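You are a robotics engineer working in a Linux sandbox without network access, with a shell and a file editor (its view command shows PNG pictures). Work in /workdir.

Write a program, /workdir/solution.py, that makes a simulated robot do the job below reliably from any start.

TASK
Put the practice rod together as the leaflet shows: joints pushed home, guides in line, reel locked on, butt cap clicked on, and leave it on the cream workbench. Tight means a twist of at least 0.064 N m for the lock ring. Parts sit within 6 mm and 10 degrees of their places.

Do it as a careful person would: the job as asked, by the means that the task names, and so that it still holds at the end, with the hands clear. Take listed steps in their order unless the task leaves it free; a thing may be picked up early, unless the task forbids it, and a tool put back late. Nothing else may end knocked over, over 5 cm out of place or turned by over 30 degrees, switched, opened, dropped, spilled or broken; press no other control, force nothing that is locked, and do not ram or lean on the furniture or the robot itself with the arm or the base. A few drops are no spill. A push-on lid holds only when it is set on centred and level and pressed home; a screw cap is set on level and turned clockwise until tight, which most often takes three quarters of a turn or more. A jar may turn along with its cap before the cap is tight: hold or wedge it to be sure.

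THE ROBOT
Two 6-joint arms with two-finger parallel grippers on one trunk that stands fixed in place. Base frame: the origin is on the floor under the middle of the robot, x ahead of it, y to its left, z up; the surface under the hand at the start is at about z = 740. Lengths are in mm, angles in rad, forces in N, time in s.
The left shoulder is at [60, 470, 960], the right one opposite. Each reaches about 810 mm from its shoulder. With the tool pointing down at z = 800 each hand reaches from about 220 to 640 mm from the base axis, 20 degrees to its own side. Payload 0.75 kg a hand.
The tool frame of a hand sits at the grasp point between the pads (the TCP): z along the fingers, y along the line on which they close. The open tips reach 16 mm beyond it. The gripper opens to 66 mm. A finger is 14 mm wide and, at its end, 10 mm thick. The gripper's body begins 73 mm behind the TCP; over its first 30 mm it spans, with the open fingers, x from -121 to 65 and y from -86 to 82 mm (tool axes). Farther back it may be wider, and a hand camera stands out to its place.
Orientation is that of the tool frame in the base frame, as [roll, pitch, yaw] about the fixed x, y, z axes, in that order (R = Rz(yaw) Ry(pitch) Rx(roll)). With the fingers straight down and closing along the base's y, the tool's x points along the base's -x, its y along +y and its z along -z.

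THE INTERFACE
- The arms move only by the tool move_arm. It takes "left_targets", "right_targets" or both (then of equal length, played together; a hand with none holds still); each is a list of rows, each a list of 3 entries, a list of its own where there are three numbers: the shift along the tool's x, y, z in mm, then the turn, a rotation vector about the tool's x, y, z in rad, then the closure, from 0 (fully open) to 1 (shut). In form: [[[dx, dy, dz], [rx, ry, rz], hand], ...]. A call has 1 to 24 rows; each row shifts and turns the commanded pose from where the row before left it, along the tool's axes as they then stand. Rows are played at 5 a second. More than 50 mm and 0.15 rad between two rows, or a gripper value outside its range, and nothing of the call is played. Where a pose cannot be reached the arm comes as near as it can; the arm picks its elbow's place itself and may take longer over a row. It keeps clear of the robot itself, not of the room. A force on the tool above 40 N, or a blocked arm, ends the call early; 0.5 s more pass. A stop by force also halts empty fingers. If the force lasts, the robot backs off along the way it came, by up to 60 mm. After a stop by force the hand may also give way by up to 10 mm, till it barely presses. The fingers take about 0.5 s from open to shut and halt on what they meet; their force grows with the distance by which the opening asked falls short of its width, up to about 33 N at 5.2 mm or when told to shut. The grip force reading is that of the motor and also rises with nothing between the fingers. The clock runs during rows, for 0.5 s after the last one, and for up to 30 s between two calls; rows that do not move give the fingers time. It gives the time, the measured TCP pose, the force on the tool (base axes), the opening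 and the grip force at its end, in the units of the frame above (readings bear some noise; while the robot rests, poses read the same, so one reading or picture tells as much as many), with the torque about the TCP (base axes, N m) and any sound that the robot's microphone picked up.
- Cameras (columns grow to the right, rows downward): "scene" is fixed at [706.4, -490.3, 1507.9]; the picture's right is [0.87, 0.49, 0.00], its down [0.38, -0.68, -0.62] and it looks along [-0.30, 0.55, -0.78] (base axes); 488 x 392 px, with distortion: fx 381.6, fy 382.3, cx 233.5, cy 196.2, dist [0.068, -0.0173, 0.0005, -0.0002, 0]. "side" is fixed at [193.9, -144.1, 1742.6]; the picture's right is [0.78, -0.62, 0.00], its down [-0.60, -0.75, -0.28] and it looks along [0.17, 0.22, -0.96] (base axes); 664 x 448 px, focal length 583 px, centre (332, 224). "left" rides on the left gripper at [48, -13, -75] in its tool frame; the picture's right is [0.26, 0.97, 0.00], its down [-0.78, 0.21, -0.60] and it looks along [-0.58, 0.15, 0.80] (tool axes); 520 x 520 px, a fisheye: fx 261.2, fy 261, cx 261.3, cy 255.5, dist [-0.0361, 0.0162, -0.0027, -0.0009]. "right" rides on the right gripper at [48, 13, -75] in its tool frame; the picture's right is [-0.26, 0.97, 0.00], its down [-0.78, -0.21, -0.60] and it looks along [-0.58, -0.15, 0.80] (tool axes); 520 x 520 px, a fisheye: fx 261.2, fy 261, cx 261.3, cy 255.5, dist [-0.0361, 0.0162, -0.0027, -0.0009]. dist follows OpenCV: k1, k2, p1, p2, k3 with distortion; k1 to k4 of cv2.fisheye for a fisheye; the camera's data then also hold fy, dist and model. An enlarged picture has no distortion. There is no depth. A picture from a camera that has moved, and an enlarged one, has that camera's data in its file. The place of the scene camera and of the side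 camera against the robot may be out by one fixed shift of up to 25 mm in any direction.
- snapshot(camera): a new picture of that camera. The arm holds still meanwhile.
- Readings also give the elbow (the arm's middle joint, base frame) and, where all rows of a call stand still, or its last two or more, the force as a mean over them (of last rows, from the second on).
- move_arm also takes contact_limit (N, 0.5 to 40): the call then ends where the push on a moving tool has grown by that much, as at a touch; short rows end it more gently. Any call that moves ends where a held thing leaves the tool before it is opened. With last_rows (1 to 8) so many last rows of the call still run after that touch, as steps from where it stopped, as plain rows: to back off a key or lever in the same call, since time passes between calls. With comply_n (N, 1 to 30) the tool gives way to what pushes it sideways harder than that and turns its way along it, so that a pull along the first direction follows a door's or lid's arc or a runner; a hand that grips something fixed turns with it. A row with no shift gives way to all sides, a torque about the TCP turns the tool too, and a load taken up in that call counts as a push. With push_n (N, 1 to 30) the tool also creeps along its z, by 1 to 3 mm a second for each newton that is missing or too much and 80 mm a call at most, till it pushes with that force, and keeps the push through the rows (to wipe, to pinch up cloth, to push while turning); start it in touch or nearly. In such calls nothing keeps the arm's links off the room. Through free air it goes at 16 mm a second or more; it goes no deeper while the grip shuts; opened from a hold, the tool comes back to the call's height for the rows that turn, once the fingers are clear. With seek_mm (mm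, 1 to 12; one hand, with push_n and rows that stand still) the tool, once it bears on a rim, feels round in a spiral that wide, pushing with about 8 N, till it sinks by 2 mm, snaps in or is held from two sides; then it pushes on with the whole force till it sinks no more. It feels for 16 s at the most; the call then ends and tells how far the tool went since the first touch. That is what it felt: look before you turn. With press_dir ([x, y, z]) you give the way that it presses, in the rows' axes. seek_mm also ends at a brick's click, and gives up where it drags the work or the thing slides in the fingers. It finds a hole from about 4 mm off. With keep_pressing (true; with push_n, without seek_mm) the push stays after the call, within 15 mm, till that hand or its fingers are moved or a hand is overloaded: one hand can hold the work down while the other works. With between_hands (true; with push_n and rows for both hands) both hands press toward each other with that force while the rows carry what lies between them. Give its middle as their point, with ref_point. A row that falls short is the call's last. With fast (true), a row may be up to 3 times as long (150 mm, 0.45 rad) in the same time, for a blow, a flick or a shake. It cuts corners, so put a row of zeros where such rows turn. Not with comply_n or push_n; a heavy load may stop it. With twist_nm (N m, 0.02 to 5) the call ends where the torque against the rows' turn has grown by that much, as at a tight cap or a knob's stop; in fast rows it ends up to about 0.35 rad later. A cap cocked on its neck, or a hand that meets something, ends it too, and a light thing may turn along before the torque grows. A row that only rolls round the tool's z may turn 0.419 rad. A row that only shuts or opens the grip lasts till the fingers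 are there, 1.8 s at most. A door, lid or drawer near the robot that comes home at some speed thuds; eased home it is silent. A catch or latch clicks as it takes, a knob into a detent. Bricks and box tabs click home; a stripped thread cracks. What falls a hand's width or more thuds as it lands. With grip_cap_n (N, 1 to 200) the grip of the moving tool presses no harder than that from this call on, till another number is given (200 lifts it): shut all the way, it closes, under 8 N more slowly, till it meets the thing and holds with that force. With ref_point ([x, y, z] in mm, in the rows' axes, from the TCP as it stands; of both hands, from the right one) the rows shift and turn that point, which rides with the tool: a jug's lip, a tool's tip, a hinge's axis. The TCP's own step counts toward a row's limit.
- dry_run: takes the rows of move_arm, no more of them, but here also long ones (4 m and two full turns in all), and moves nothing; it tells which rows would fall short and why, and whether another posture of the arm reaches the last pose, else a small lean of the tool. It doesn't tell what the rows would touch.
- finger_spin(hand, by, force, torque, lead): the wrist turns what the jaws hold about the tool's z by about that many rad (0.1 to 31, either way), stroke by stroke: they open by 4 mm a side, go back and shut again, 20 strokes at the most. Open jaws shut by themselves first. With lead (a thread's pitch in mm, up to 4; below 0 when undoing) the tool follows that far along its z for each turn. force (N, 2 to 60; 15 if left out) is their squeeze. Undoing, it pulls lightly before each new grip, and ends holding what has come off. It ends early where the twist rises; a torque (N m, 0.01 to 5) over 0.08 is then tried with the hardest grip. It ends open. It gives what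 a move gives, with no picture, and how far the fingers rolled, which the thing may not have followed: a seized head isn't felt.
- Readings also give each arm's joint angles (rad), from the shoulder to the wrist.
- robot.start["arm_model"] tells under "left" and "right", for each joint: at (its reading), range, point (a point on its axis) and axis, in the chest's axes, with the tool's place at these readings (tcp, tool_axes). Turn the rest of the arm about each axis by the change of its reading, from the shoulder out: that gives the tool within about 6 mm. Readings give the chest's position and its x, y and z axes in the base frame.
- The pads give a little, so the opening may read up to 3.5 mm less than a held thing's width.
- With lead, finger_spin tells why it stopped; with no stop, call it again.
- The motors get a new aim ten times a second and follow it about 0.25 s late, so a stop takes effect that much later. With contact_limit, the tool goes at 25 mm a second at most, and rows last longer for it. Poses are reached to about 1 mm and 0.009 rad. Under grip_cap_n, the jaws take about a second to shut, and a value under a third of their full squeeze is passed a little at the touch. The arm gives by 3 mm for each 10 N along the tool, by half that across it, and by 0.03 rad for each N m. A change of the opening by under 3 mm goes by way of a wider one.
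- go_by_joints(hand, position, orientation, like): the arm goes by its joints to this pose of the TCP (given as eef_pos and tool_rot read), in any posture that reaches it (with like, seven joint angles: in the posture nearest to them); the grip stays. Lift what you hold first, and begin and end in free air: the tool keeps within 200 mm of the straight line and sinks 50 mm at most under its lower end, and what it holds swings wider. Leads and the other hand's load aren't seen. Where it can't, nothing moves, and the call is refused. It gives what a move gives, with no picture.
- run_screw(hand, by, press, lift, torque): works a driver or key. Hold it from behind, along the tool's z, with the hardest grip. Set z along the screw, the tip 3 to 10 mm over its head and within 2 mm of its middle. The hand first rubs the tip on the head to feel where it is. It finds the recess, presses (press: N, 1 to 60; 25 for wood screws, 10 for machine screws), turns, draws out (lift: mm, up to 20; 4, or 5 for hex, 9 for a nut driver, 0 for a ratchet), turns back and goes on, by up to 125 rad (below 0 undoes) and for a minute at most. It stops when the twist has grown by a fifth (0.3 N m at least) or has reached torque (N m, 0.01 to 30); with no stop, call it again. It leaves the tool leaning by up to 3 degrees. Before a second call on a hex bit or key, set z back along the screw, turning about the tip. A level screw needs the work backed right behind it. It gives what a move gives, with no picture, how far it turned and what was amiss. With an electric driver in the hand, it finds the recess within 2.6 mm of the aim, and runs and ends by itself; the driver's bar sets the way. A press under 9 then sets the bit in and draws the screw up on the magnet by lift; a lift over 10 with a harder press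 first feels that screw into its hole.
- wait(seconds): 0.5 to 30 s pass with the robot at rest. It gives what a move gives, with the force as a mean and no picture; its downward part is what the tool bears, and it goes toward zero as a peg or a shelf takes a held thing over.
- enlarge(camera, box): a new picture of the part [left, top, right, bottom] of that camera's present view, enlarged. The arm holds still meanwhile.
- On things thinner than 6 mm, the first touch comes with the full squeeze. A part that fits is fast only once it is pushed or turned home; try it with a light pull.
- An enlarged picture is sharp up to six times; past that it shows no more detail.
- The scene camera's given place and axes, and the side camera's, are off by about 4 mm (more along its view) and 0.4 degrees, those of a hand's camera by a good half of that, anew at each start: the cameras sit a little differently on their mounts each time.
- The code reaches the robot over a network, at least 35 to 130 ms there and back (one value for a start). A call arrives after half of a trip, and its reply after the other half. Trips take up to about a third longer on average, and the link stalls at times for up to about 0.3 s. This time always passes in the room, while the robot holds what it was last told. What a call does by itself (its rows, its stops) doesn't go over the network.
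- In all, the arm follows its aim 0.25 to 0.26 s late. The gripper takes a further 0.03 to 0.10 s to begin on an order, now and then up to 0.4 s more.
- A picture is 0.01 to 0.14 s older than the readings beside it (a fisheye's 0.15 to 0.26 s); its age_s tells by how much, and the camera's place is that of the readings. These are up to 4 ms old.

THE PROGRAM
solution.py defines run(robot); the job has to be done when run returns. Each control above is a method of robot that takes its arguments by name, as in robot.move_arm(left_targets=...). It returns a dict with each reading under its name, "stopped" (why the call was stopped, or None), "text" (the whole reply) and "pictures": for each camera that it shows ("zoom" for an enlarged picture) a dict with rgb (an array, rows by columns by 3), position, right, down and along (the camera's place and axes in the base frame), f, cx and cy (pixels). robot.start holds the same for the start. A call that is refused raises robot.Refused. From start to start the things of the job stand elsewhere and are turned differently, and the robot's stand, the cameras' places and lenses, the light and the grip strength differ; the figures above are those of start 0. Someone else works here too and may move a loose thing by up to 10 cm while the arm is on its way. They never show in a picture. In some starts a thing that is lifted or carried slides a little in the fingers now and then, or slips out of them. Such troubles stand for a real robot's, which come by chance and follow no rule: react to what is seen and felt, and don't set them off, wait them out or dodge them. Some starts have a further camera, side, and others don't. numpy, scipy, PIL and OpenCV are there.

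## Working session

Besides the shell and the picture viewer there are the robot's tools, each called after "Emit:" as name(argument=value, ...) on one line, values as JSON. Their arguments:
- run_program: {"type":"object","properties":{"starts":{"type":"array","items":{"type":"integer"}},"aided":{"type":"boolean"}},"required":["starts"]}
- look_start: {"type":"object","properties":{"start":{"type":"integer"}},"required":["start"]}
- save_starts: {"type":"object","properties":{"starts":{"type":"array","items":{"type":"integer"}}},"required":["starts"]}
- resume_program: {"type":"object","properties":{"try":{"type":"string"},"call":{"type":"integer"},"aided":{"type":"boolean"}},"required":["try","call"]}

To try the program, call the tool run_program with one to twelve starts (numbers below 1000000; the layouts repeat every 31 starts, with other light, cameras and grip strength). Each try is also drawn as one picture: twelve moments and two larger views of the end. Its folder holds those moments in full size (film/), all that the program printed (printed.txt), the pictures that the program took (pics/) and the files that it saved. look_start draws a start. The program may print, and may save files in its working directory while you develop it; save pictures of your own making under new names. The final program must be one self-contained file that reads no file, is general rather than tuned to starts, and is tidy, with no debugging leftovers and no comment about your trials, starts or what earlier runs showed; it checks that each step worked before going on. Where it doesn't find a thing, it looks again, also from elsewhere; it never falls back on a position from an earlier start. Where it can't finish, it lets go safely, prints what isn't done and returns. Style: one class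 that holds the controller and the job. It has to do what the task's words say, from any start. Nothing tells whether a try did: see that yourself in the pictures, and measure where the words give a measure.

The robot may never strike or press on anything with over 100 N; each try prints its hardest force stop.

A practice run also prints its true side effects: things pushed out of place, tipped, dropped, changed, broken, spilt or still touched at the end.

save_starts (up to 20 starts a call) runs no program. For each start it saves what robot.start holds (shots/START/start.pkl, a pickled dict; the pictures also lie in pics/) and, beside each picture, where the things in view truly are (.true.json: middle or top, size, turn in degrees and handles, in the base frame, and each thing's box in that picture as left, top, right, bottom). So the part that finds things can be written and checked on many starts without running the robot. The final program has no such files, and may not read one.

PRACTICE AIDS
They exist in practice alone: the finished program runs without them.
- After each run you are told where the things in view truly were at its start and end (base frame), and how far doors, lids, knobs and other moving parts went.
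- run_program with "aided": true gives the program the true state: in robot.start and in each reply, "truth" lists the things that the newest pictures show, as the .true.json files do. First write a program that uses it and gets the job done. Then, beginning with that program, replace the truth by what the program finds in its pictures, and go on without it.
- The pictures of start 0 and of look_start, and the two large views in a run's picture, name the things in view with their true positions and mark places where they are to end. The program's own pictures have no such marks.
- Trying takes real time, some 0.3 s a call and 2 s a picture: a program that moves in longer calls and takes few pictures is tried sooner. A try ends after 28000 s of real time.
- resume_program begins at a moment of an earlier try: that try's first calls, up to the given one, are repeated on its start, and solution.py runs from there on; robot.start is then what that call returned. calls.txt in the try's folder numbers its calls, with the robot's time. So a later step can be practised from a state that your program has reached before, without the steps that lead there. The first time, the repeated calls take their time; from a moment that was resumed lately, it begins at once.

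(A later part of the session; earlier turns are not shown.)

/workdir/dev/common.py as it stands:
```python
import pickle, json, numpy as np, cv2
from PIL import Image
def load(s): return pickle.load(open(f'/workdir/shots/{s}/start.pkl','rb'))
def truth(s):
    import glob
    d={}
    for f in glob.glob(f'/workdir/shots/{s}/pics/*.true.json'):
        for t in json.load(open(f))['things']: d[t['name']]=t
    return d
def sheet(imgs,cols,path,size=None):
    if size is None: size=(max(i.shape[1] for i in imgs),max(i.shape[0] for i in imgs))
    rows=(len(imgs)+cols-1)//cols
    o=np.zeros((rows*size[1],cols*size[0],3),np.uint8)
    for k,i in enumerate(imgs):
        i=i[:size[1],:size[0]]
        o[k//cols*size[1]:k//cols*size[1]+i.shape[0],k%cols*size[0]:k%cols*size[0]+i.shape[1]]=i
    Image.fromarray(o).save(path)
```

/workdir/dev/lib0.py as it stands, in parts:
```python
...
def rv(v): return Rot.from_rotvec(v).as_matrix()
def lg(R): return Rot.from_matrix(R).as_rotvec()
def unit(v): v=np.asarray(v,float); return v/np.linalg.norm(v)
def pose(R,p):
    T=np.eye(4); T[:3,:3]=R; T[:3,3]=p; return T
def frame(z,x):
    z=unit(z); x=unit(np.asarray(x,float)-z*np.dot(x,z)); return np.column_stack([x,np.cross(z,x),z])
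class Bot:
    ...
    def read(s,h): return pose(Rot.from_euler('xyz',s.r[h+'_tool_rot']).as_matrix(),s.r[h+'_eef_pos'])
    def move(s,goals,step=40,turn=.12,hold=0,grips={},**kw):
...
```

```bash
cd /workdir; cat $(ls -d runs/* | tail -1)/printed.txt | cut -c1-420; ls $(ls -d runs/* | tail -1)/pics | wc -l
```

```text
 left t 1.5 p [379.4 153.  883.9] err [-0.6  3.   3.9] rot [ 0.21 -0.06  0.09] F [-8.2, 8.6, -1.1] M [0.17, 0.26, -0.02] w 65.9 0.1 dt 1.3 []
 right t 1.5 p [ 379.7 -198.5  891.1] err [-0.3  1.5 -8.9] rot [-0.61  0.69 -0.03] F [9.3, 9.8, -1.9] M [-0.22, 0.12, -0.03] w 66.0 0.0 dt 1.3 []
clock: 1.5
left_eef_pos: [379.4, 153.0, 883.9]
left_tool_rot: [3.138, 0.001, -3.14]
left_force: [-8.2, 8.6, -1.1]
left_moment: [0.17, 0.26, -0.02]
left_width: 65.9
left_grasp_force: 0.1
left_joint angles: [0.784, 0.422, 0.0, 1.581, -0.002, 1.138, 0.784]
left_elbow: [187.3, 344.8, 1208.9]
right_eef_pos: [379.7, -198.5, 891.1]
right_tool_rot: [-3.131, -0.012, 3.141]
right_force: [9.3, 9.8, -1.9]
right_moment: [-0.22, 0.12, -0.03]
right_width: 66.0
right_grasp_force: 0.0
right_joint angles: [0.707, 0.333, 0.0, 1.696, 0.0, 1.129, 0.707]
right_elbow: [175.7, -369.8, 1223.2]
left joints allow a turn about the tool's z of: [3.84, -2.269]
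right joints allow a turn about the tool's z of: [2.269, -3.665]
chest position: [-0.4, 1.0, 961.1]
chest axes: [[1.0, 0.0, 0.0], [0.0, 1.0, 0.0], [0.0, 0.0, 1.0]]
still left t 2.7 p [379.7 152.6 884.1] err [-0.3  2.6  4.1] rot [ 0.09 -0.11  0.09] F [-6.3, 8.3, 0.8] M [0.17, 0.2, 0.04] w 65.9 0.1 dt 0.8 []
wait left t 4.3 p [379.8 152.  884.8] err [-0.2  2.   4.8] rot [-0.03 -0.34 -0.03] F [-6.1, 7.0, 0.6] M [0.14, 0.22, -0.03] w 65.9 0.0 dt 1.0 []
ax0 1 left t 5.1 p [381.  152.6 883.5] err [0.  2.6 3.5] rot [-0.03 -0.23 -0.03] F [-7.4, 8.0, 1.5] M [0.15, 0.22, 0.0] w 65.9 0.1 dt 0.6 []
ax0 1 left t 5.9 p [381.4 151.4 883.2] err [-0.6  1.4  3.2] rot [-0.15 -0.34 -0.03] F [-9.4, 8.5, 0.0] M [0.02, 0.07, 0.02] w 65.9 0.1 dt 1.2 []
ax0 1 left t 6.7 p [382.  150.3 882.1] err [-1.   0.3  2.1] rot [-0.15 -0.34 -0.03] F [-9.3, 8.9, -0.1] M [-0.04, -0.04, 0.05] w 65.9 0.0 dt 0.6 []
ax0 1 left t 7.5 p [381.3 150.1 882.7] err [-2.7  0.1  2.7] rot [-0.15 -0.4   0.09] F [-9.7, 9.9, -0.4] M [-0.09, -0.07, 0.03] w 65.9 0.2 dt 0.6 []
ax0 1 left t 8.3 p [384.6 150.5 882.1] err [-0.4  0.5  2.1] rot [-0.15 -0.4   0.15] F [-9.4, 8.1, -0.4] M [-0.09, -0.05, 0.02] w 65.9 0.0 dt 0.6 []
ax0 1 left t 9.4 p [383.9 150.  882.5] err [-2.1  0.   2.5] rot [-0.26 -0.4   0.09] F [-9.9, 9.0, 0.0] M [-0.14, -0.13, 0.04] w 65.9 0.1 dt 0.7 []
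ax0 -1 left t 10.4 p [384.2 150.  882.3] err [-0.8  0.   2.3] rot [-0.26 -0.4   0.15] F [-5.3, 4.1, 1.1] M [-0.01, 0.01, 0.05] w 65.9 0.0 dt 0.7 []
ax0 -1 left t 11.2 p [384.3 150.  882.3] err [0.3 0.  2.3] rot [-0.26 -0.4   0.15] F [-3.7, 3.9, 1.1] M [0.03, 0.02, 0.02] w 65.9 0.2 dt 1.1 []
ax0 -1 left t 12.0 p [384.3 150.  882.2] err [1.3 0.  2.2] rot [-0.26 -0.4   0.15] F [1.5, -0.9, 3.0] M [0.1, 0.16, 0.02] w 65.9 0.1 dt 0.5 []
ax0 -1 left t 12.9 p [383.7 149.6 882. ] err [ 1.7 -0.4  2. ] rot [-0.26 -0.4   0.09] F [2.5, -1.0, 3.8] M [0.18, 0.18, -0.02] w 65.9 0.1 dt 0.5 []
ax0 -1 left t 13.7 p [383.4 149.7 882. ] err [ 2.4 -0.3  2. ] rot [-0.09 -0.29  0.21] F [5.4, -4.0, 2.9] M [0.16, 0.17, -0.03] w 65.9 0.1 dt 0.5 []
ax0 -1 left t 14.5 p [383.5 149.3 879.9] err [ 3.5 -0.7 -0.1] rot [ 0.02 -0.17  0.21] F [4.7, -4.1, 1.5] M [0.16, 0.22, -0.04] w 65.9 0.1 dt 0.7 []
ax1 1 left t 15.3 p [382.  150.5 879.2] err [ 2.  -0.5 -0.8] rot [ 0.03 -0.23 -0.09] F [5.9, -5.3, 1.0] M [0.18, 0.25, 0.01] w 65.9 0.0 dt 0.5 []
ax1 1 left t 16.1 p [380.9 151.3 878.2] err [ 0.9 -0.7 -1.8] rot [ 0.09 -0.11 -0.09] F [5.8, -5.9, 1.6] M [0.2, 0.22, 0.02] w 65.9 0.0 dt 0.7 []
ax1 1 left t 16.9 p [380.5 152.4 878.1] err [ 0.5 -0.6 -1.9] rot [0.26 0.06 0.09] F [6.5, -6.6, 0.2] M [0.22, 0.23, 0.04] w 65.9 0.0 dt 1.3 []
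ax1 1 left t 17.7 p [380.5 152.6 876.3] err [ 0.5 -1.4 -3.7] rot [0.49 0.23 0.03] F [7.2, -7.9, 0.5] M [0.23, 0.2, 0.02] w 65.9 0.1 dt 0.7 []
ax1 1 left t 18.6 p [380.6 152.9 876.2] err [ 0.6 -2.1 -3.8] rot [0.49 0.23 0.03] F [6.6, -6.5, -0.2] M [0.09, 0.14, 0.04] w 65.9 0.2 dt 0.5 []
ax1 1 left t 19.4 p [378.  155.3 875.4] err [-2.  -0.7 -4.6] rot [0.66 0.4  0.2 ] F [7.6, -7.2, 0.2] M [0.16, 0.22, 0.03] w 65.9 0.2 dt 0.5 []
ax1 -1 left t 20.3 p [378.  155.4 875.3] err [-2.   0.4 -4.7] rot [0.66 0.4  0.2 ] F [2.6, -3.2, -1.0] M [0.02, 0.03, 0.02] w 65.9 0.1 dt 0.5 []
ax1 -1 left t 21.1 p [378.  155.4 875.5] err [-2.   1.4 -4.5] rot [0.66 0.34 0.2 ] F [-0.7, 0.7, -2.5] M [-0.08, -0.09, 0.03] w 65.9 0.1 dt 0.5 []
ax1 -1 left t 21.9 p [378.1 155.3 875.7] err [-1.9  2.3 -4.3] rot [0.66 0.34 0.2 ] F [-4.4, 5.3, -4.6] M [-0.21, -0.17, 0.02] w 65.9 0.0 dt 0.5 []
ax1 -1 left t 22.7 p [379.8 155.2 874.4] err [-0.2  3.2 -5.6] rot [0.66 0.34 0.15] F [-2.1, 3.1, -2.4] M [-0.05, -0.05, 0.01] w 65.9 0.0 dt 1.1 []
ax1 -1 left t 23.5 p [379.9 152.8 875.2] err [-0.1  1.8 -4.8] rot [0.43 0.11 0.09] F [-5.5, 6.6, -2.3] M [-0.22, -0.2, -0.03] w 65.9 0.1 dt 0.5 []
ax1 -1 left t 24.3 p [379.5 152.9 875.6] err [-0.5  2.9 -4.4] rot [ 0.44  0.11 -0.02] F [-6.8, 6.2, -3.1] M [-0.2, -0.2, -0.01] w 65.9 0.0 dt 0.5 []
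ax2 1 left t 25.1 p [379.8 151.9 876.7] err [-0.2  1.9 -4.3] rot [0.32 0.17 0.03] F [-6.4, 6.9, -3.0] M [-0.22, -0.17, -0.04] w 65.9 0.0 dt 0.5 []
ax2 1 left t 25.9 p [379.8 151.8 876.9] err [-0.2  1.8 -5.1] rot [0.32 0.17 0.03] F [-4.2, 5.4, -2.7] M [-0.25, -0.16, 0.0] w 65.9 0.1 dt 0.5 []
ax2 1 left t 26.8 p [379.5 152.  877.2] err [-0.5  2.  -5.8] rot [0.38 0.23 0.09] F [-6.6, 5.8, -2.8] M [-0.23, -0.21, 0.0] w 65.9 0.1 dt 0.5 []
ax2 1 left t 27.6 p [379.3 152.1 877. ] err [-0.7  2.1 -7. ] rot [0.49 0.23 0.09] F [-4.8, 4.5, -3.3] M [-0.21, -0.21, 0.03] w 65.9 0.0 dt 0.7 []
ax2 1 left t 28.4 p [379.9 151.1 878. ] err [-0.1  1.1 -7. ] rot [0.49 0.29 0.09] F [-5.4, 5.6, -3.5] M [-0.22, -0.2, -0.05] w 65.9 0.0 dt 1.3 []
ax2 1 left t 29.3 p [380.3 151.7 879.7] err [ 0.3  1.7 -6.3] rot [0.66 0.34 0.03] F [-5.2, 4.8, -3.9] M [-0.23, -0.2, -0.04] w 65.9 0.0 dt 0.7 []
ax2 -1 left t 30.1 p [380.4 151.5 879.9] err [ 0.4  1.5 -5.1] rot [0.61 0.34 0.03] F [-4.9, 5.4, -1.7] M [-0.08, -0.08, 0.0] w 65.9 0.0 dt 0.6 []
ax2 -1 left t 30.9 p [380.5 151.3 880.1] err [ 0.5  1.3 -3.9] rot [0.61 0.23 0.03] F [-0.4, 0.5, 0.3] M [0.19, 0.22, 0.0] w 65.9 0.1 dt 0.6 []
ax2 -1 left t 31.7 p [380.6 151.2 880.1] err [ 0.6  1.2 -2.9] rot [0.61 0.23 0.03] F [0.2, -0.4, -0.1] M [0.18, 0.21, -0.03] w 65.9 0.0 dt 0.5 []
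ax2 -1 left t 32.5 p [379.5 150.9 880. ] err [-0.5  0.9 -2. ] rot [0.32 0.06 0.03] F [0.8, 0.0, 0.7] M [0.2, 0.23, 0.01] w 65.9 0.0 dt 0.5 []
ax2 -1 left t 33.3 p [381.7 149.5 880.5] err [ 1.7 -0.5 -0.5] rot [ 0.21 -0.06  0.03] F [1.5, -1.8, 2.0] M [0.19, 0.24, -0.01] w 65.9 0.0 dt 0.5 []
ax2 -1 left t 34.1 p [382.1 149.1 880.4] err [ 2.1 -0.9  0.4] rot [ 0.09 -0.17  0.03] F [2.9, -2.3, 2.5] M [0.17, 0.21, -0.01] w 65.9 0.0 dt 1.2 []
1.271087646484375 taken
1.055185317993164 4.75 times; it has an f, cx and cy of its own {'position': array([333.2, 135.8, 953.3]), 'right': array([-0.26,  0.97,  0.  ]), 'down': array([0.77, 0.21, 0.6 ]), 'along': array([ 0.58,  0.15, -0.8 ]), 'f': 1240.4, 'cx': 319.4, 'cy': 545.7, 'age_s': 0.162}
0.33310508728027344 {'stopped': None, 'text': 'left hand would fall short: row 1 (row 1: the arm is stretched; short by 421.0 mm and 0.0 rad; no clear posture reaches the last pose from here)', 'left hand would fall short': 'row 1 (row 1: the arm is stretched; short by 421.0 mm and 0.0 rad; no clear posture reaches the last pose from here)', 'pictures': {}}
12
```

```bash
cd /workdir
cat >> dev/lib0.py <<'E'
def camT(p): 
    R=np.column_stack([p['right'],p['down'],p['along']]); u,_,vt=np.linalg.svd(R); return pose(u@vt,p['position'])
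def projc(p,X):
    X=np.atleast_2d(X); m=p.get('model')
    if m=='fisheye':
        r=np.hypot(X[:,0],X[:,1])+1e-9; t=np.arctan2(r,X[:,2]); k=p['dist']
        s=t*(1+k[0]*t**2+k[1]*t**4+k[2]*t**6+k[3]*t**8)/r; x,y=X[:,0]*s,X[:,1]*s
    else:
        x,y=X[:,0]/X[:,2],X[:,1]/X[:,2]
        if m=='radial':
            k=p['dist']; r2=x*x+y*y; s=1+k[0]*r2+k[1]*r2**2+k[4]*r2**3
            x,y=x*s+2*k[2]*x*y+k[3]*(r2+2*x*x),y*s+k[2]*(r2+2*y*y)+2*k[3]*x*y
    return np.column_stack([p['f']*x+p['cx'],p.get('fy',p['f'])*y+p['cy']])
def proj(p,P):
    T=camT(p); return projc(p,(np.atleast_2d(P)-T[:3,3])@T[:3,:3])
def zoom(robot,cam,uv,h):
    return robot.enlarge(camera=cam,box=[float(uv[0]-h),float(uv[1]-h),float(uv[0]+h),float(uv[1]+h)])
E
cat > dev/e2.py <<'E'
def run(robot):
    b=Bot(robot)
    T={t['name']:t for t in robot.start['truth']}
    a=np.radians(T['section rest']['yaw']); u=np.array([np.cos(a),np.sin(a),0]); v=np.array([-u[1],u[0],0]); c=np.array([391,137,764.])
    Z=np.array([0,0,1.])
    b.move({'left':pose(frame(-Z,[-1,0,0]),[330,430,980]),'right':pose(frame(-Z,[-1,0,0]),[330,-400,980])})
    P=robot.start['pictures']
    for du in(-50,50):
        for dv in(-35,35): zoom(robot,'side',proj(P['side'],c+du*u+dv*v)[0],37)
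    for y in(-90,-180,-270): zoom(robot,'side',proj(P['side'],[570,y,766])[0],37)
    zoom(robot,'side',proj(P['side'],[468,-103,766])[0],37)
    # ferrule mouths with the right camera
    t=np.radians(35)
    R=frame(-Z*np.cos(t)-u*np.sin(t),u)
    b.move({'right':pose(R,c+u*160-v*30+Z*120)})
    b.move({'right':pose(R,c+u*140-v*30+Z*25)})
    p=robot.snapshot(camera='right')['pictures']['right']
    for dv in(-64,-32,0): zoom(robot,'right',proj(p,c+u*95+dv*v)[0],45)
    zoom(robot,'side',proj(P['side'],c+u*200-v*30+Z*100)[0],90)
    zoom(robot,'scene',proj(P['scene'],c+u*180-v*30+Z*100)[0],70)
    b.move({'right':pose(R,c+u*160-v*30+Z*120)})
    # hood, seen from the stub end and from the side
    h=np.array([572,-225,766.])
    R=frame([0,np.sin(t),-np.cos(t)],[0,-1,0])
    b.move({'right':pose(frame(-Z,[-1,0,0]),[480,-250,900])})
    R=frame([np.sin(t),0,-np.cos(t)],[-1,0,0])
    b.move({'right':pose(R,h+[-25,-20,30])})
    p=robot.snapshot(camera='right')['pictures']['right']
    zoom(robot,'right',proj(p,h)[0],60); zoom(robot,'right',proj(p,h+[0,-70,0])[0],60)
    b.move({'right':pose(frame(-Z,[-1,0,0]),[480,-250,900])})
    R=frame([0,np.sin(t),-np.cos(t)],[-.4,-1,0])
    b.move({'right':pose(R,h+[-25,-15,30])})
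    p=robot.snapshot(camera='right')['pictures']['right']
    zoom(robot,'right',proj(p,h)[0],60)
    b.move({'right':pose(frame(-Z,[-1,0,0]),[480,-250,900])})
    h=np.array([468,-103,758.])
    R=frame([0,np.sin(t),-np.cos(t)],[0,-1,0])
    b.move({'right':pose(R,h+[0,-70,40])})
    p=robot.snapshot(camera='right')['pictures']['right']
    zoom(robot,'right',proj(p,h)[0],80)
E
cat dev/lib0.py dev/e2.py > solution.py; cat > dev/sh.py <<'E'
import sys,glob
from common import *
# usage: sh.py run(-1=last) cols scale idx...
runs=sorted(glob.glob('/workdir/runs/*')); r=runs[int(sys.argv[1])] if sys.argv[1][0]=='-' else glob.glob('/workdir/runs/'+sys.argv[1]+'*')[0]
cols=int(sys.argv[2]); sc=float(sys.argv[3]); ims=[]
idx=[]
for a in sys.argv[4:]:
    if '-' in a[1:]: x,y=a.split('-'); idx+=range(int(x),int(y)+1)
    else: idx.append(int(a))
for i in idx:
    if i<0: fs=[sorted(glob.glob(f'{r}/pics/*.png'),key=lambda f:int(f.split('/')[-1].split('_')[0]))[i]]
    else: fs=glob.glob(f'{r}/pics/{i:03d}_*.png')
    for f in fs:
        im=np.array(Image.open(f).convert('RGB')); im=cv2.resize(im,None,fx=sc,fy=sc,interpolation=cv2.INTER_AREA if sc<1 else cv2.INTER_CUBIC)
        cv2.putText(im,f.split('/')[-1][:-4],(5,18),0,0.6,(255,0,255),2); ims.append(im)
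sheet(ims,cols,'/workdir/v/s1.png')
E
```

```text
(no output)
```

Emit:
run_program(starts=[0], aided=true)

```text
start 0: the program ran to its end; ended at 29 s after 31 calls; force stops 0; side effects: none; picture: runs/006_start0/film.png
truly, at the start (base frame, mm): cream workbench top [525.0, -20.0, 740.0], turned -90.0 degrees; red-banded rod section middle [388.0, 137.0, 764.0], turned -57.0 degrees; yellow-banded rod section middle [335.0, 105.0, 764.0], turned 118.0 degrees; green-banded rod section middle [447.0, 168.0, 765.0], turned -61.0 degrees; blue-banded rod section middle [362.0, 120.0, 758.0], turned 30.0 degrees; white-banded rod section middle [427.0, 157.0, 766.0], turned 121.0 degrees; cork-gripped butt section middle [570.0, -181.0, 766.0], turned -88.0 degrees; small fly reel middle [468.0, -103.0, 758.0], turned 153.0 degrees; lock ring middle [570.0, 69.0, 748.0], turned 116.0 degrees; butt cap middle [418.0, -268.0, 750.0], turned 110.0 degrees; section rest middle [391.0, 137.0, 754.0], turned -60.0 degrees; blue small fly reel spool middle [461.0, -106.0, 775.0], turned to 0.0 degrees (shut 0.0, open 360.0); blue small fly reel drag knob middle [461.0, -104.0, 743.0], turned to 0.0 degrees (shut 0.0, open 300.0); grip rest middle [569.0, -171.0, 752.0], turned -88.0 degrees; leaflet middle [733.0, -76.0, 873.0], turned -94.0 degrees
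truly, at the end (base frame, mm): cream workbench top [525.0, -20.0, 740.0], turned -90.0 degrees; red-banded rod section middle [388.0, 137.0, 764.0], turned -57.0 degrees; yellow-banded rod section middle [335.0, 105.0, 764.0], turned 118.0 degrees; green-banded rod section middle [447.0, 168.0, 765.0], turned -61.0 degrees; blue-banded rod section middle [362.0, 120.0, 758.0], turned 30.0 degrees; white-banded rod section middle [427.0, 157.0, 766.0], turned 121.0 degrees; cork-gripped butt section middle [578.0, -186.0, 770.0], turned 18.0 degrees; small fly reel middle [468.0, -103.0, 758.0], turned 153.0 degrees; lock ring middle [570.0, 69.0, 748.0], turned 116.0 degrees; butt cap middle [418.0, -268.0, 750.0], turned 110.0 degrees; blue small fly reel spool middle [461.0, -106.0, 775.0], turned to 0.0 degrees (shut 0.0, open 360.0); blue small fly reel drag knob middle [461.0, -104.0, 743.0], turned to 0.0 degrees (shut 0.0, open 300.0); grip rest middle [569.0, -171.0, 752.0], turned -88.0 degrees; leaflet middle [733.0, -76.0, 873.0], turned -94.0 degrees; section rest middle [391.0, 137.0, 754.0], turned -60.0 degrees
truly, parts that move: blue small fly reel spool turns from 0 (shut) to 360 (open) degrees: 0 at the start, 0 to 0 on the way, 0 at the end; blue small fly reel drag knob turns from 0 (shut) to 300 (open) degrees: 0 at the start, 0 to 0 on the way, 0 at the end
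```

```bash
cd /workdir/dev; ls $(ls -d ../runs/* | tail -1)/pics | grep png | tr '\n' ' '; python3 sh.py -1 4 0.95 9-21
```

```text
000_left.png 000_right.png 000_scene.png 000_side.png 002_zoom.png 003_zoom.png 004_zoom.png 005_zoom.png 006_zoom.png 007_zoom.png 008_zoom.png 009_zoom.png 013_right.png 014_zoom.png 015_zoom.png 016_zoom.png 017_zoom.png 018_zoom.png 023_right.png 024_zoom.png 025_zoom.png 029_right.png 030_zoom.png 034_right.png 035_zoom.png 
```

View /workdir/v/s1.png

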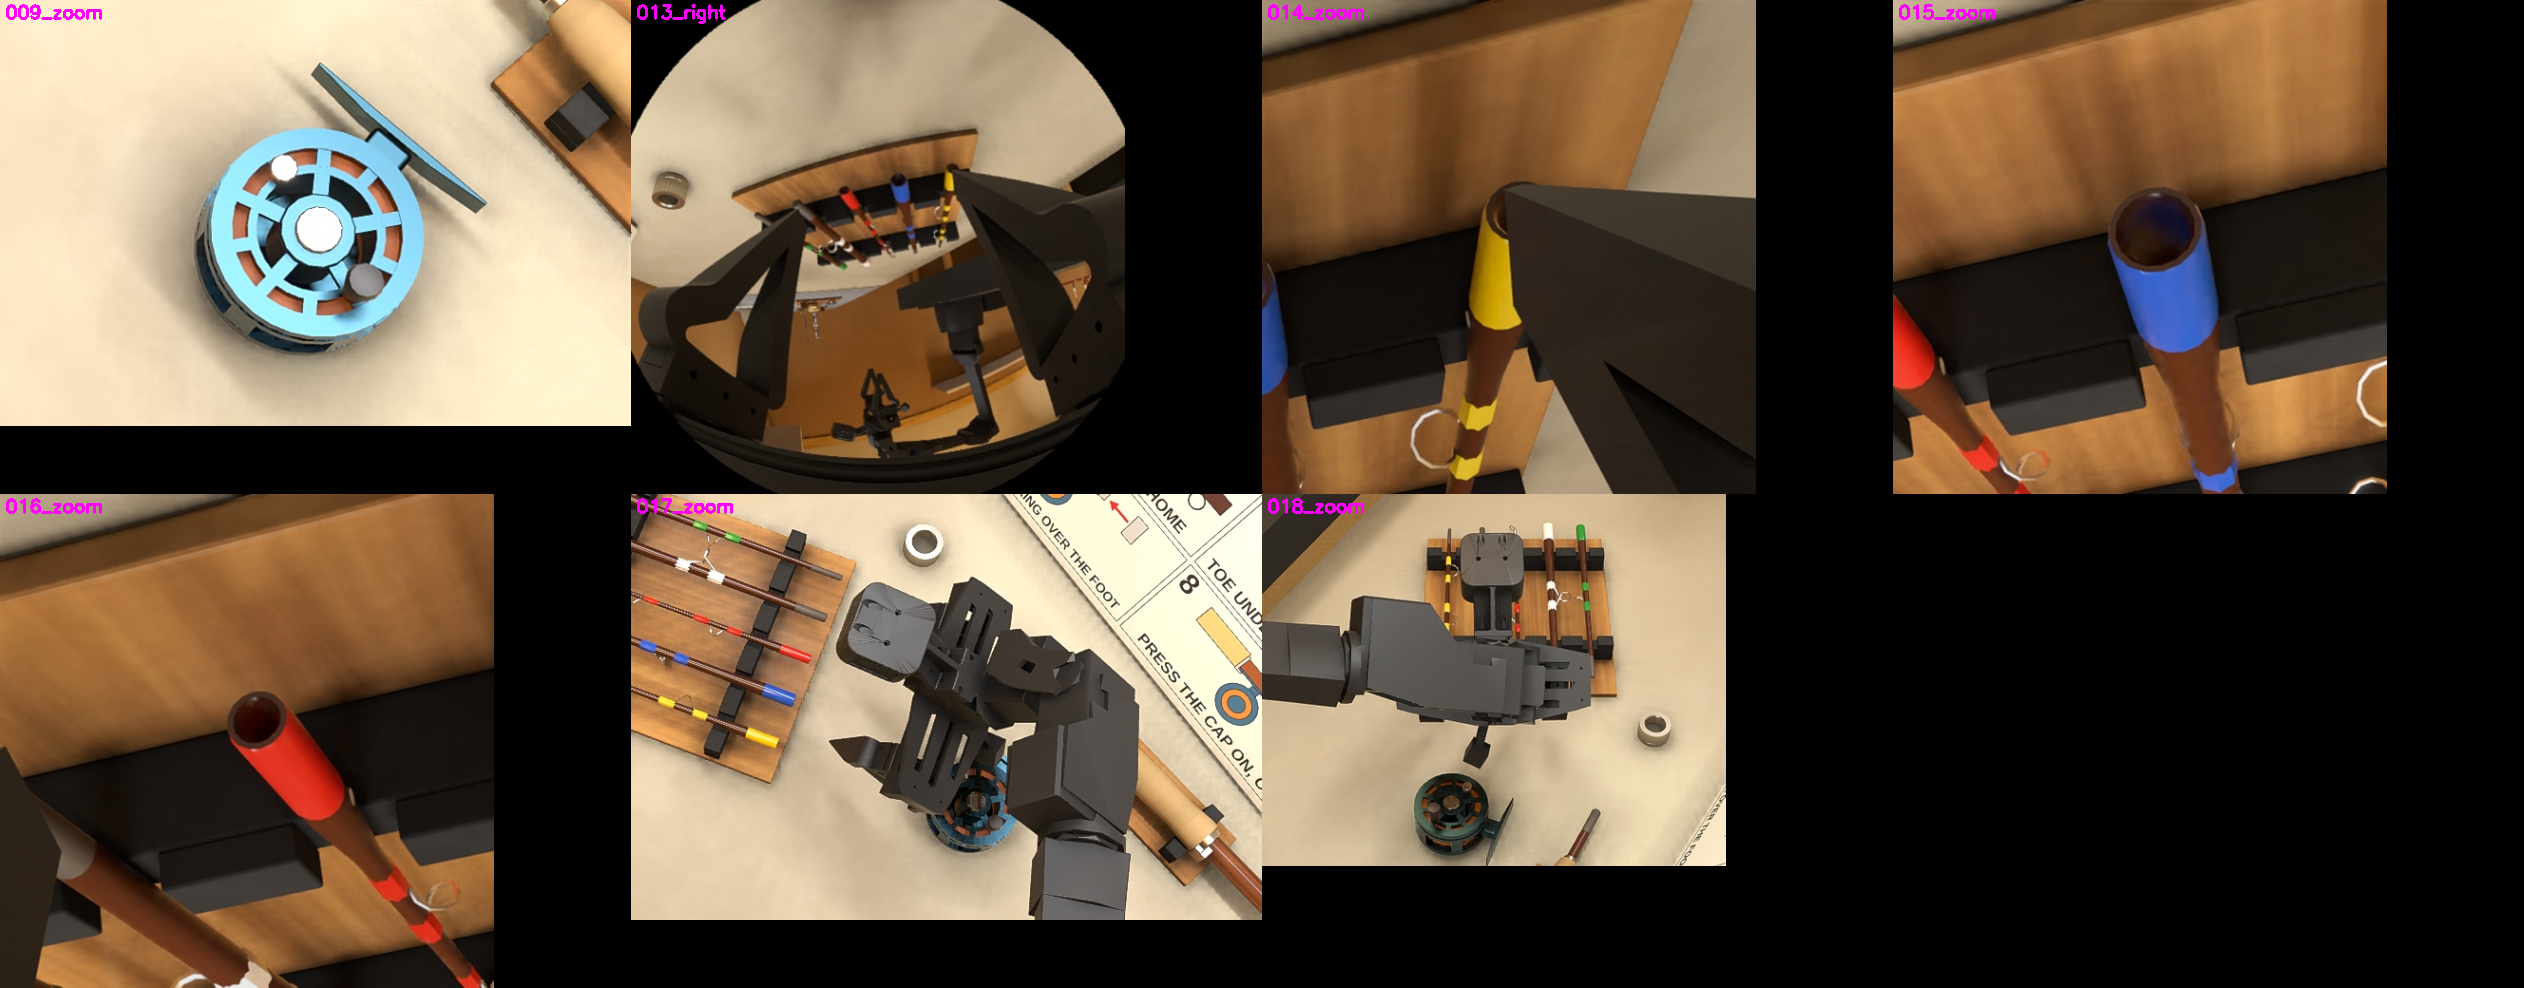

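```bash
cd /workdir/dev; python3 sh.py -1 4 0.8 6-8 23-35
```

```text
(no output)
```

View /workdir/v/s1.png

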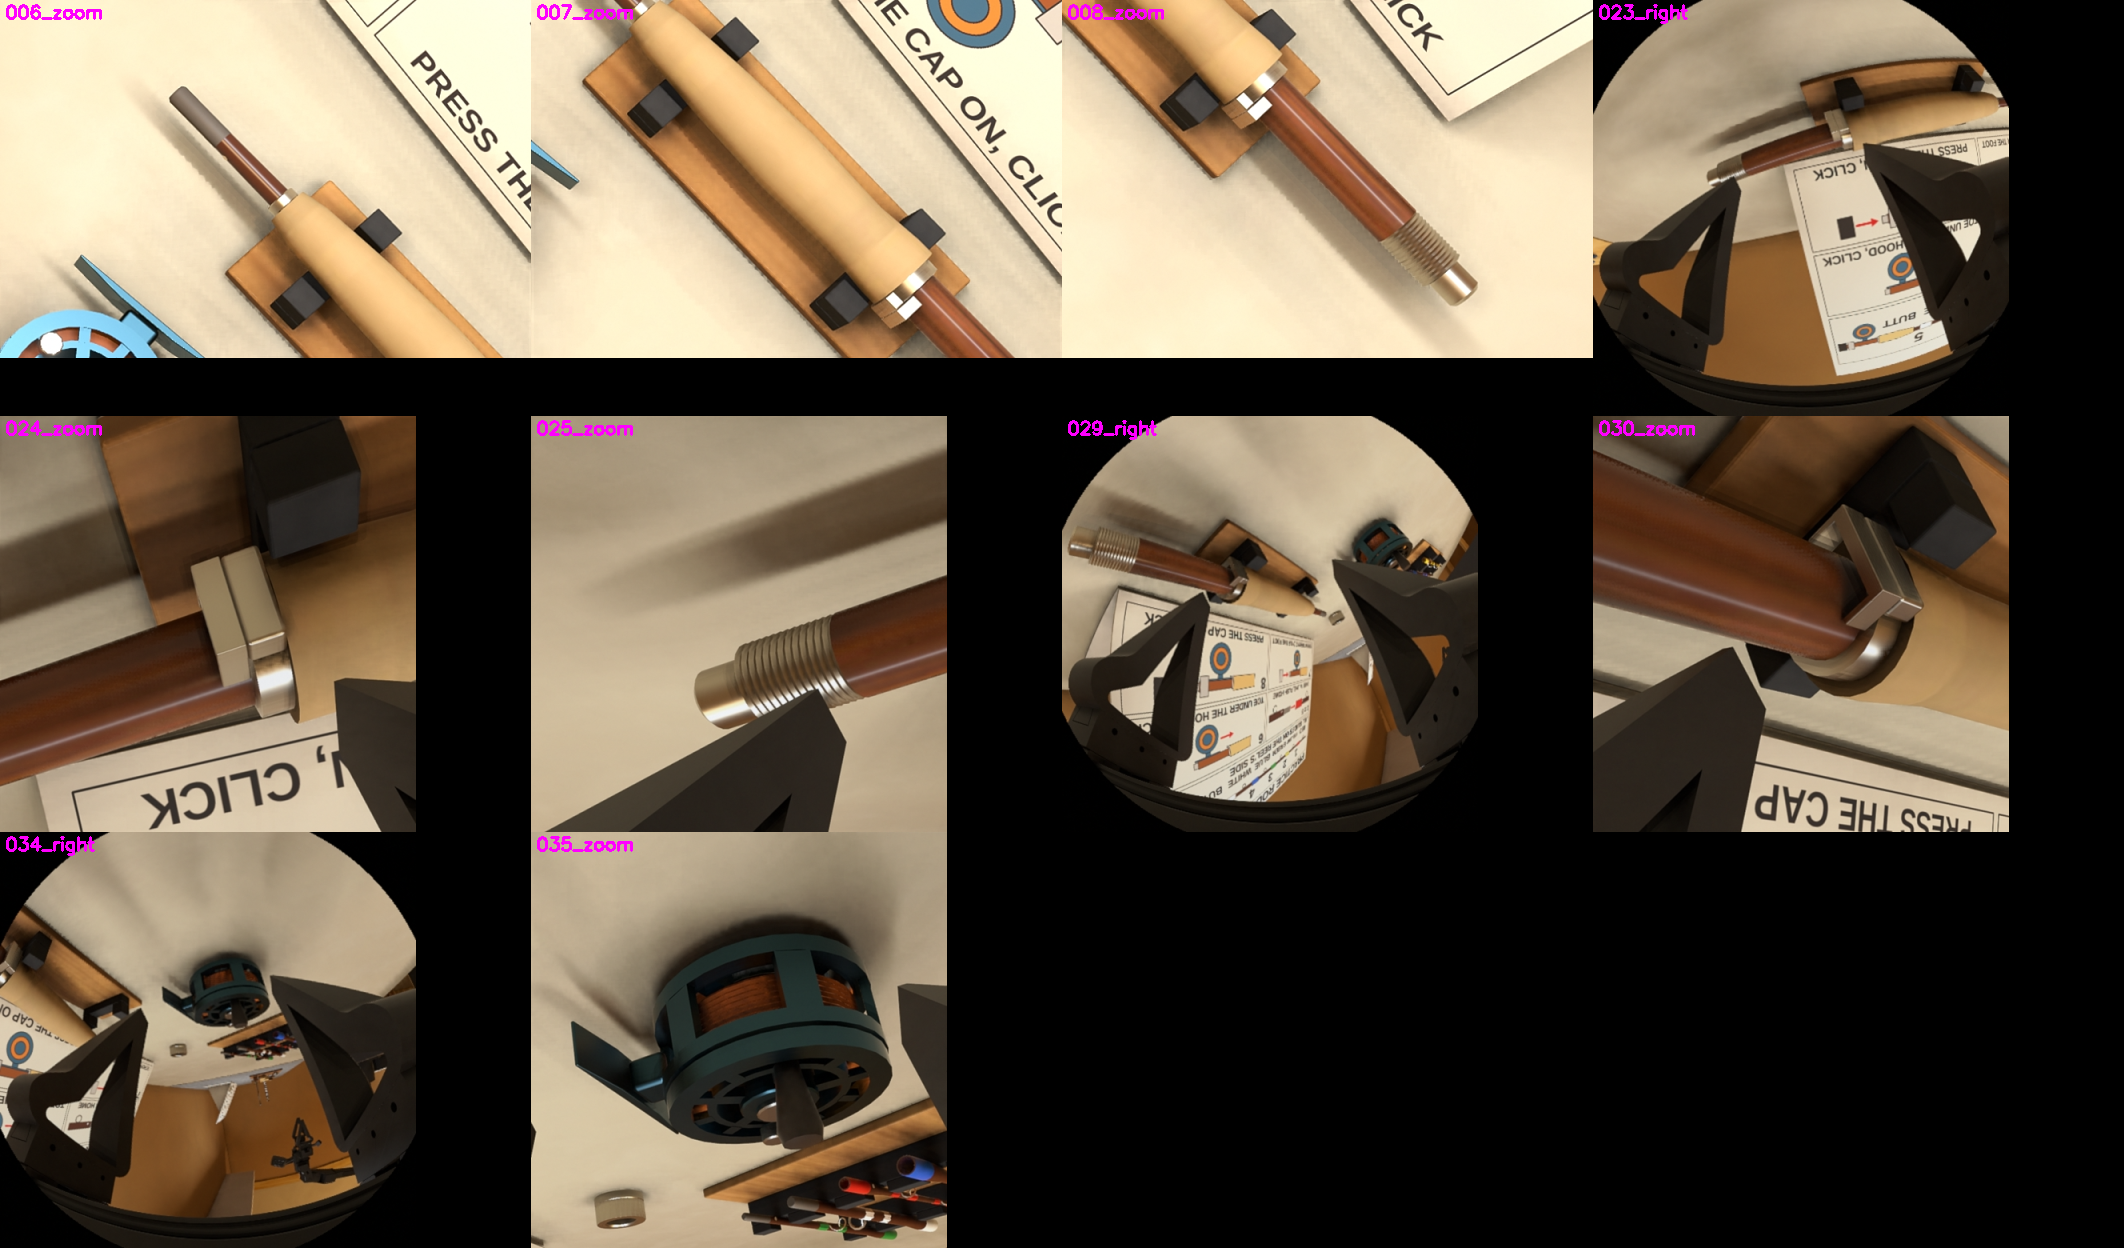

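```bash
cd /workdir/dev; cat >> common.py <<'E'
import glob
from lib0 import *
def pic(run,i):
    f=glob.glob(f'/workdir/runs/{run}*/pics/{i:03d}_*.png')[0]
    p=json.load(open(f[:-4]+'.json')); p['rgb']=np.array(Image.open(f).convert('RGB')); return p
def ortho(ps,c,u,v,ur,vr,s):
    U,V=np.meshgrid(np.arange(ur[0],ur[1],1/s),np.arange(vr[1],vr[0],-1/s))
    P=c+U[...,None]*u+V[...,None]*v; out=np.zeros(U.shape+(3,),np.uint8); best=np.zeros(U.shape)
    for p in ps:
        q=proj(p,P.reshape(-1,3)).reshape(U.shape+(2,)).astype(np.float32); H,W=p['rgb'].shape[:2]
        m=np.minimum(np.minimum(q[...,0],W-q[...,0]),np.minimum(q[...,1],H-q[...,1]))
        im=cv2.remap(p['rgb'],q[...,0],q[...,1],cv2.INTER_CUBIC); k=m>best; out[k]=im[k]; best[k]=m[k]
    return out
def ticks(im,ur,vr,s,d=10):
    im=im.copy()
    for a in range(int(np.ceil(ur[0]/d))*d,int(ur[1]),d):
        x=int(round((a-ur[0])*s)); cv2.line(im,(x,0),(x,8),(255,0,255),1); cv2.putText(im,str(a),(x-10,20),0,.4,(255,0,255),1)
    for a in range(int(np.ceil(vr[0]/d))*d,int(vr[1]),d):
        y=int(round((vr[1]-a)*s)); cv2.line(im,(0,y),(8,y),(255,0,255),1); cv2.putText(im,str(a),(10,y+4),0,.4,(255,0,255),1)
    return im
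E
python3 -c "
from common import *
a=np.radians(-60.3); u=np.array([np.cos(a),np.sin(a),0]); v=np.array([-u[1],u[0],0]); c=np.array([391,137,764.])
im=ortho([pic('006',i) for i in (2,3,4,5)],c,u,v,(-125,125),(-95,95),8)
Image.fromarray(ticks(im,(-125,125),(-95,95),8)).save('../v/s1.png')
"
```

```text
(no output)
```

View /workdir/v/s1.png

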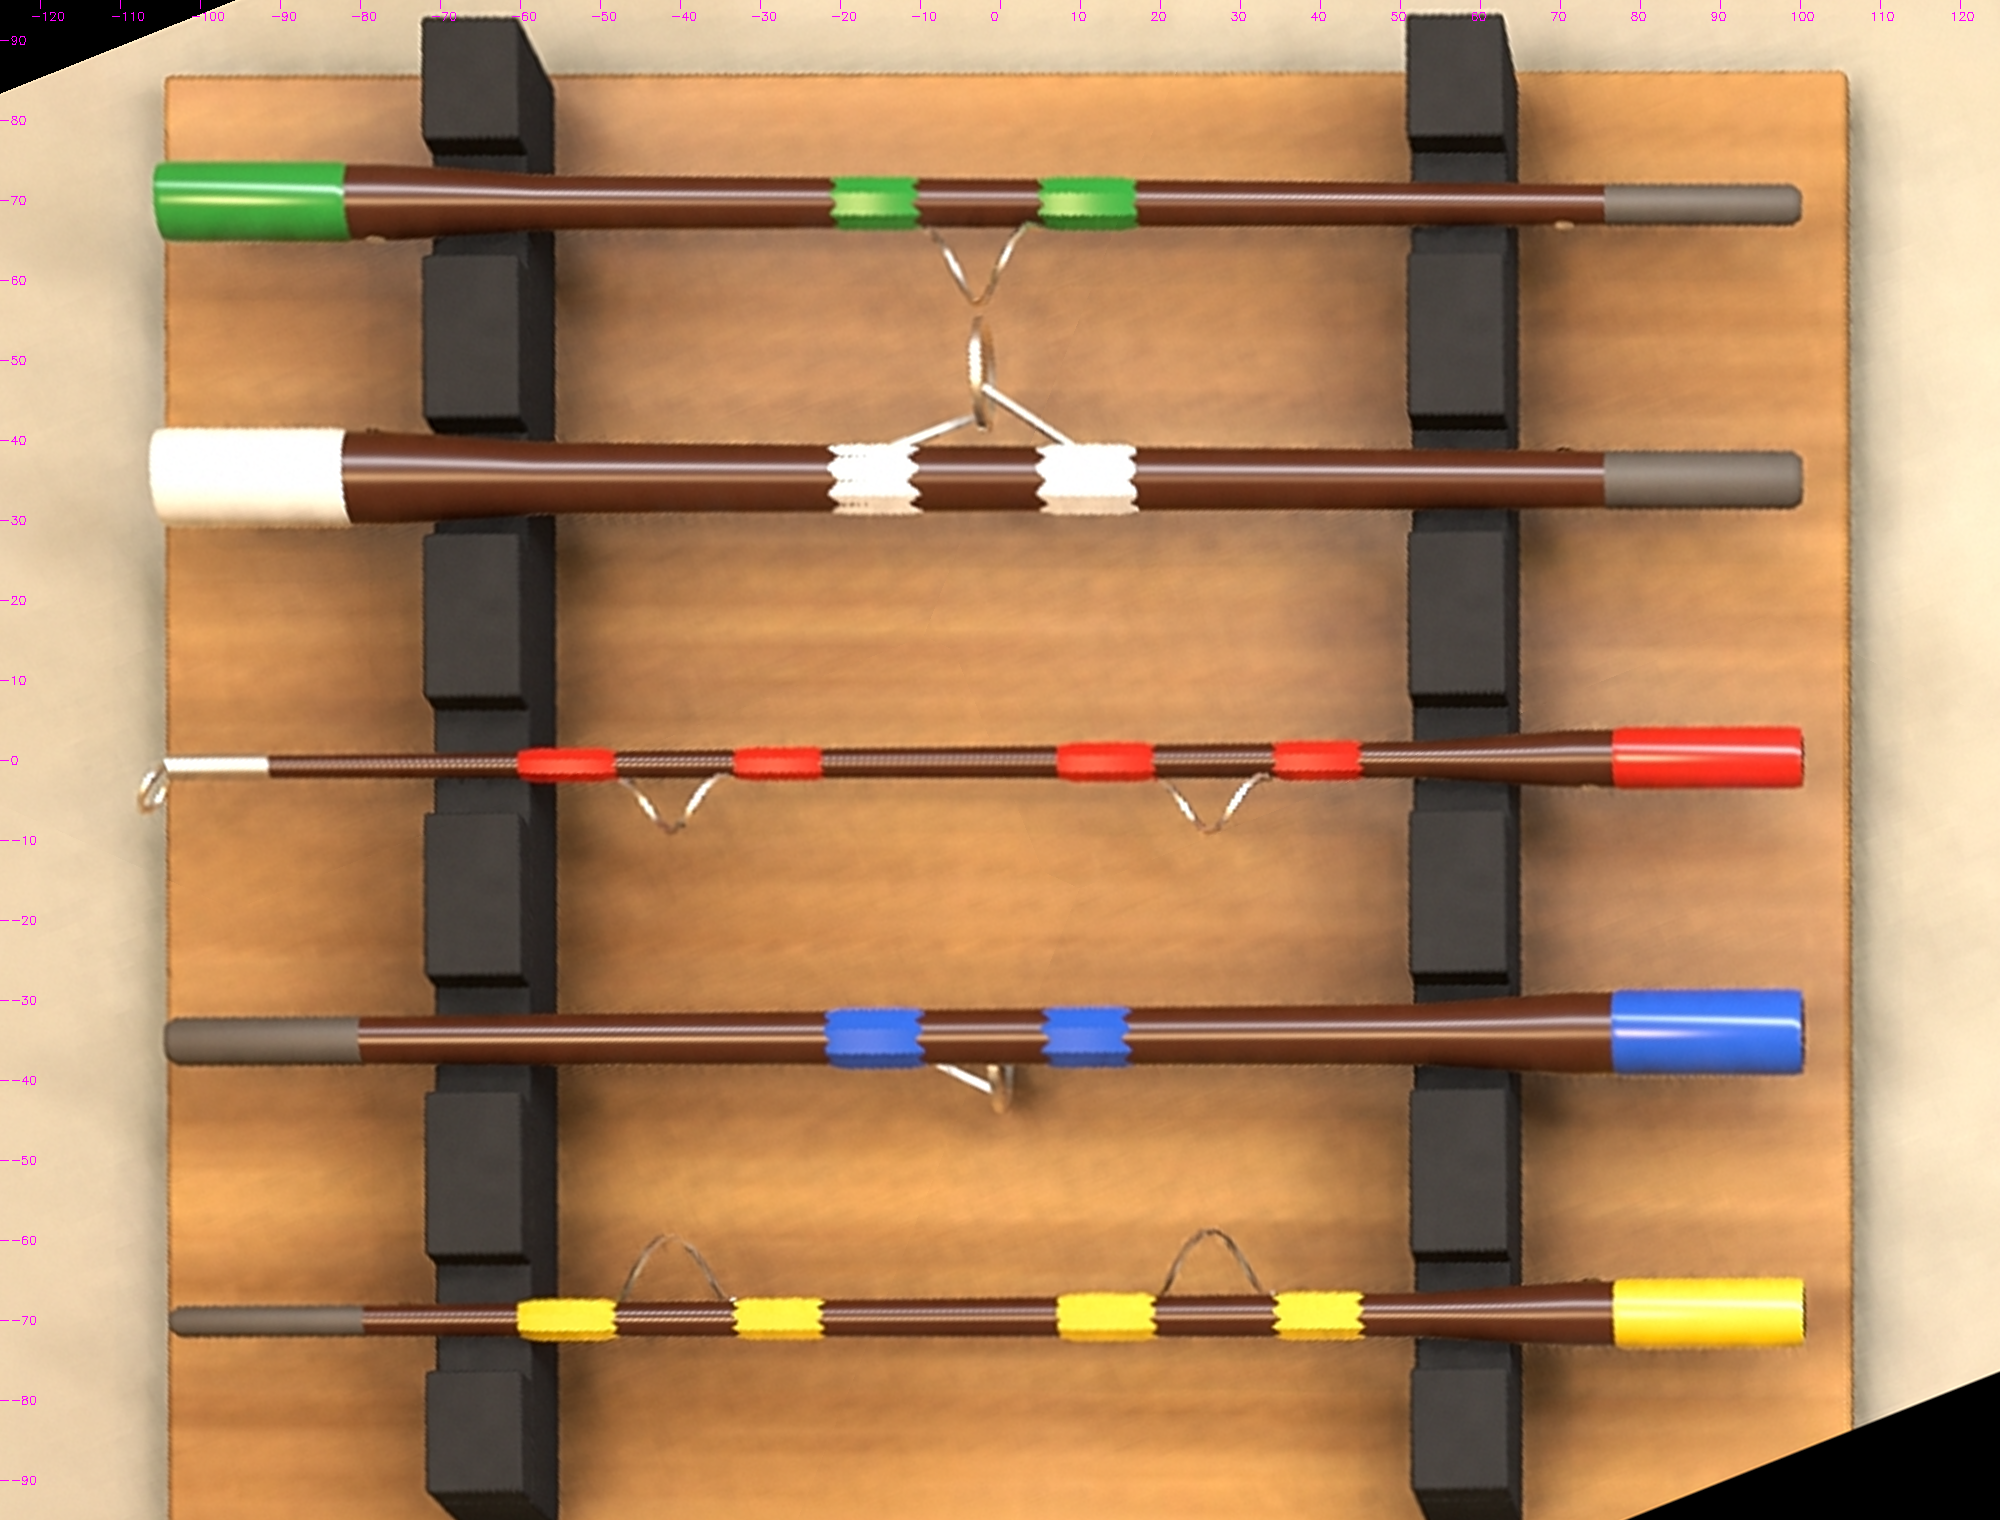

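```bash
cd /workdir
cat >> dev/lib0.py <<'E'
def Rx(a): c,s=np.cos(a),np.sin(a); return np.array([[1,0,0],[0,c,-s],[0,s,c]])
def Ry(a): c,s=np.cos(a),np.sin(a); return np.array([[c,0,s],[0,1,0],[-s,0,c]])
def Rz(a): c,s=np.cos(a),np.sin(a); return np.array([[c,-s,0],[s,c,0],[0,0,1]])
class Arm:
    def __init__(s,m,chest=(0,0,960)):
        k=[0,1,3,4,5,6]
        s.at=np.array(m['at'])[k]; s.pt=np.array(m['point'])[k]+chest; s.ax=np.array([unit(m['axis'][i]) for i in k]); s.rng=np.array(m['range'])[k]
        u,_,vt=np.linalg.svd(np.array(m['tool_axes']).T); s.T0=pose(u@vt,np.array(m['tcp'])+chest)
    def fk(s,q,jac=False):
        T=np.eye(4); P=[];A=[]
        for i in range(6):
            P.append(T[:3,:3]@s.pt[i]+T[:3,3]); A.append(T[:3,:3]@s.ax[i])
            R=rv(s.ax[i]*(q[i]-s.at[i])); T=T@pose(R,s.pt[i]-R@s.pt[i])
        T=T@s.T0
        if not jac: return T
        A=np.array(A); return T,np.vstack([np.cross(A,T[:3,3]-np.array(P)).T,A.T])
    def ik(s,G,q):
        q=np.array(q,float)
        for i in range(50):
            T,J=s.fk(q,True); e=np.r_[G[:3,3]-T[:3,3],lg(G[:3,:3]@T[:3,:3].T)]
            d=np.linalg.lstsq(J,e,rcond=1e-9)[0]; q+=d*min(1,.3/(abs(d).max()+1e-12))
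            if abs(d).max()<1e-7: break
        return q
def q6(r,h): return np.array(r[h+'_joint angles'])[[0,1,3,4,5,6]]
E
cat > dev/e3.py <<'E'
import pickle
def run(robot):
    b=Bot(robot); log=[]
    def rec(tag): log.append((tag,{k:v for k,v in b.r.items() if k not in('pictures','text')},{h:T.copy() for h,T in b.cmd.items()}))
    T={t['name']:t for t in robot.start['truth']}
    a=np.radians(T['section rest']['yaw']); u=np.array([np.cos(a),np.sin(a),0]); v=np.array([-u[1],u[0],0]); c=np.array(T['section rest']['centre'])+[0,0,10.]
    Z=np.array([0,0,1.]); rec('start')
    A=Arm(robot.start['arm_model']['left'])
    b.move({'right':pose(frame(-Z,[-1,0,0]),[330,-400,980])}); rec('m')
    views=[(0,0,0,90),(0,0,0,45),(.5,0,0,60),(1.2,0,0,60),(1.2,.3,0,60),(1.2,.3,.5,80),(1.2,.6,0,120),(0,.5,0,90),(0,0,-.4,90),(-.7,0,0,70),(-1.3,0,0,70),(-1.3,.3,0,70),(-1.3,.3,.4,110),(0,.6,0,200),(0,0,0,90)]
    for yaw,t1,t2,h in views:
        R=Rz(yaw)@frame(-Z,[-1,0,0])@Ry(t1)@Rx(t2)
        d=R@np.array([-.58,.15,.8]); cam=c+d*(h+75)/d[2]
        b.move({'left':pose(R,cam-R@np.array([48,-13,-75.]))},hold=3); rec('view')
        robot.snapshot(camera='left')
    R=frame(-Z,[0,-1,0])@Ry(.2)
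    b.move({'left':pose(R,[350,70,930])},hold=3); rec('m')
    q=A.ik(b.read('left'),q6(b.r,'left'))
    b.move({'left':A.fk(q)},hold=2); rec('centre')
    for j in (3,4,5):
        for d in [1]*10+[-1]*14+[1]*4:
            q[j]+=d*.002; b.move({'left':A.fk(q)}); rec('j%d'%j)
    pickle.dump(log,open('log.pkl','wb'))
E
cat dev/lib0.py dev/e3.py > solution.py
```

```text
(no output)
```

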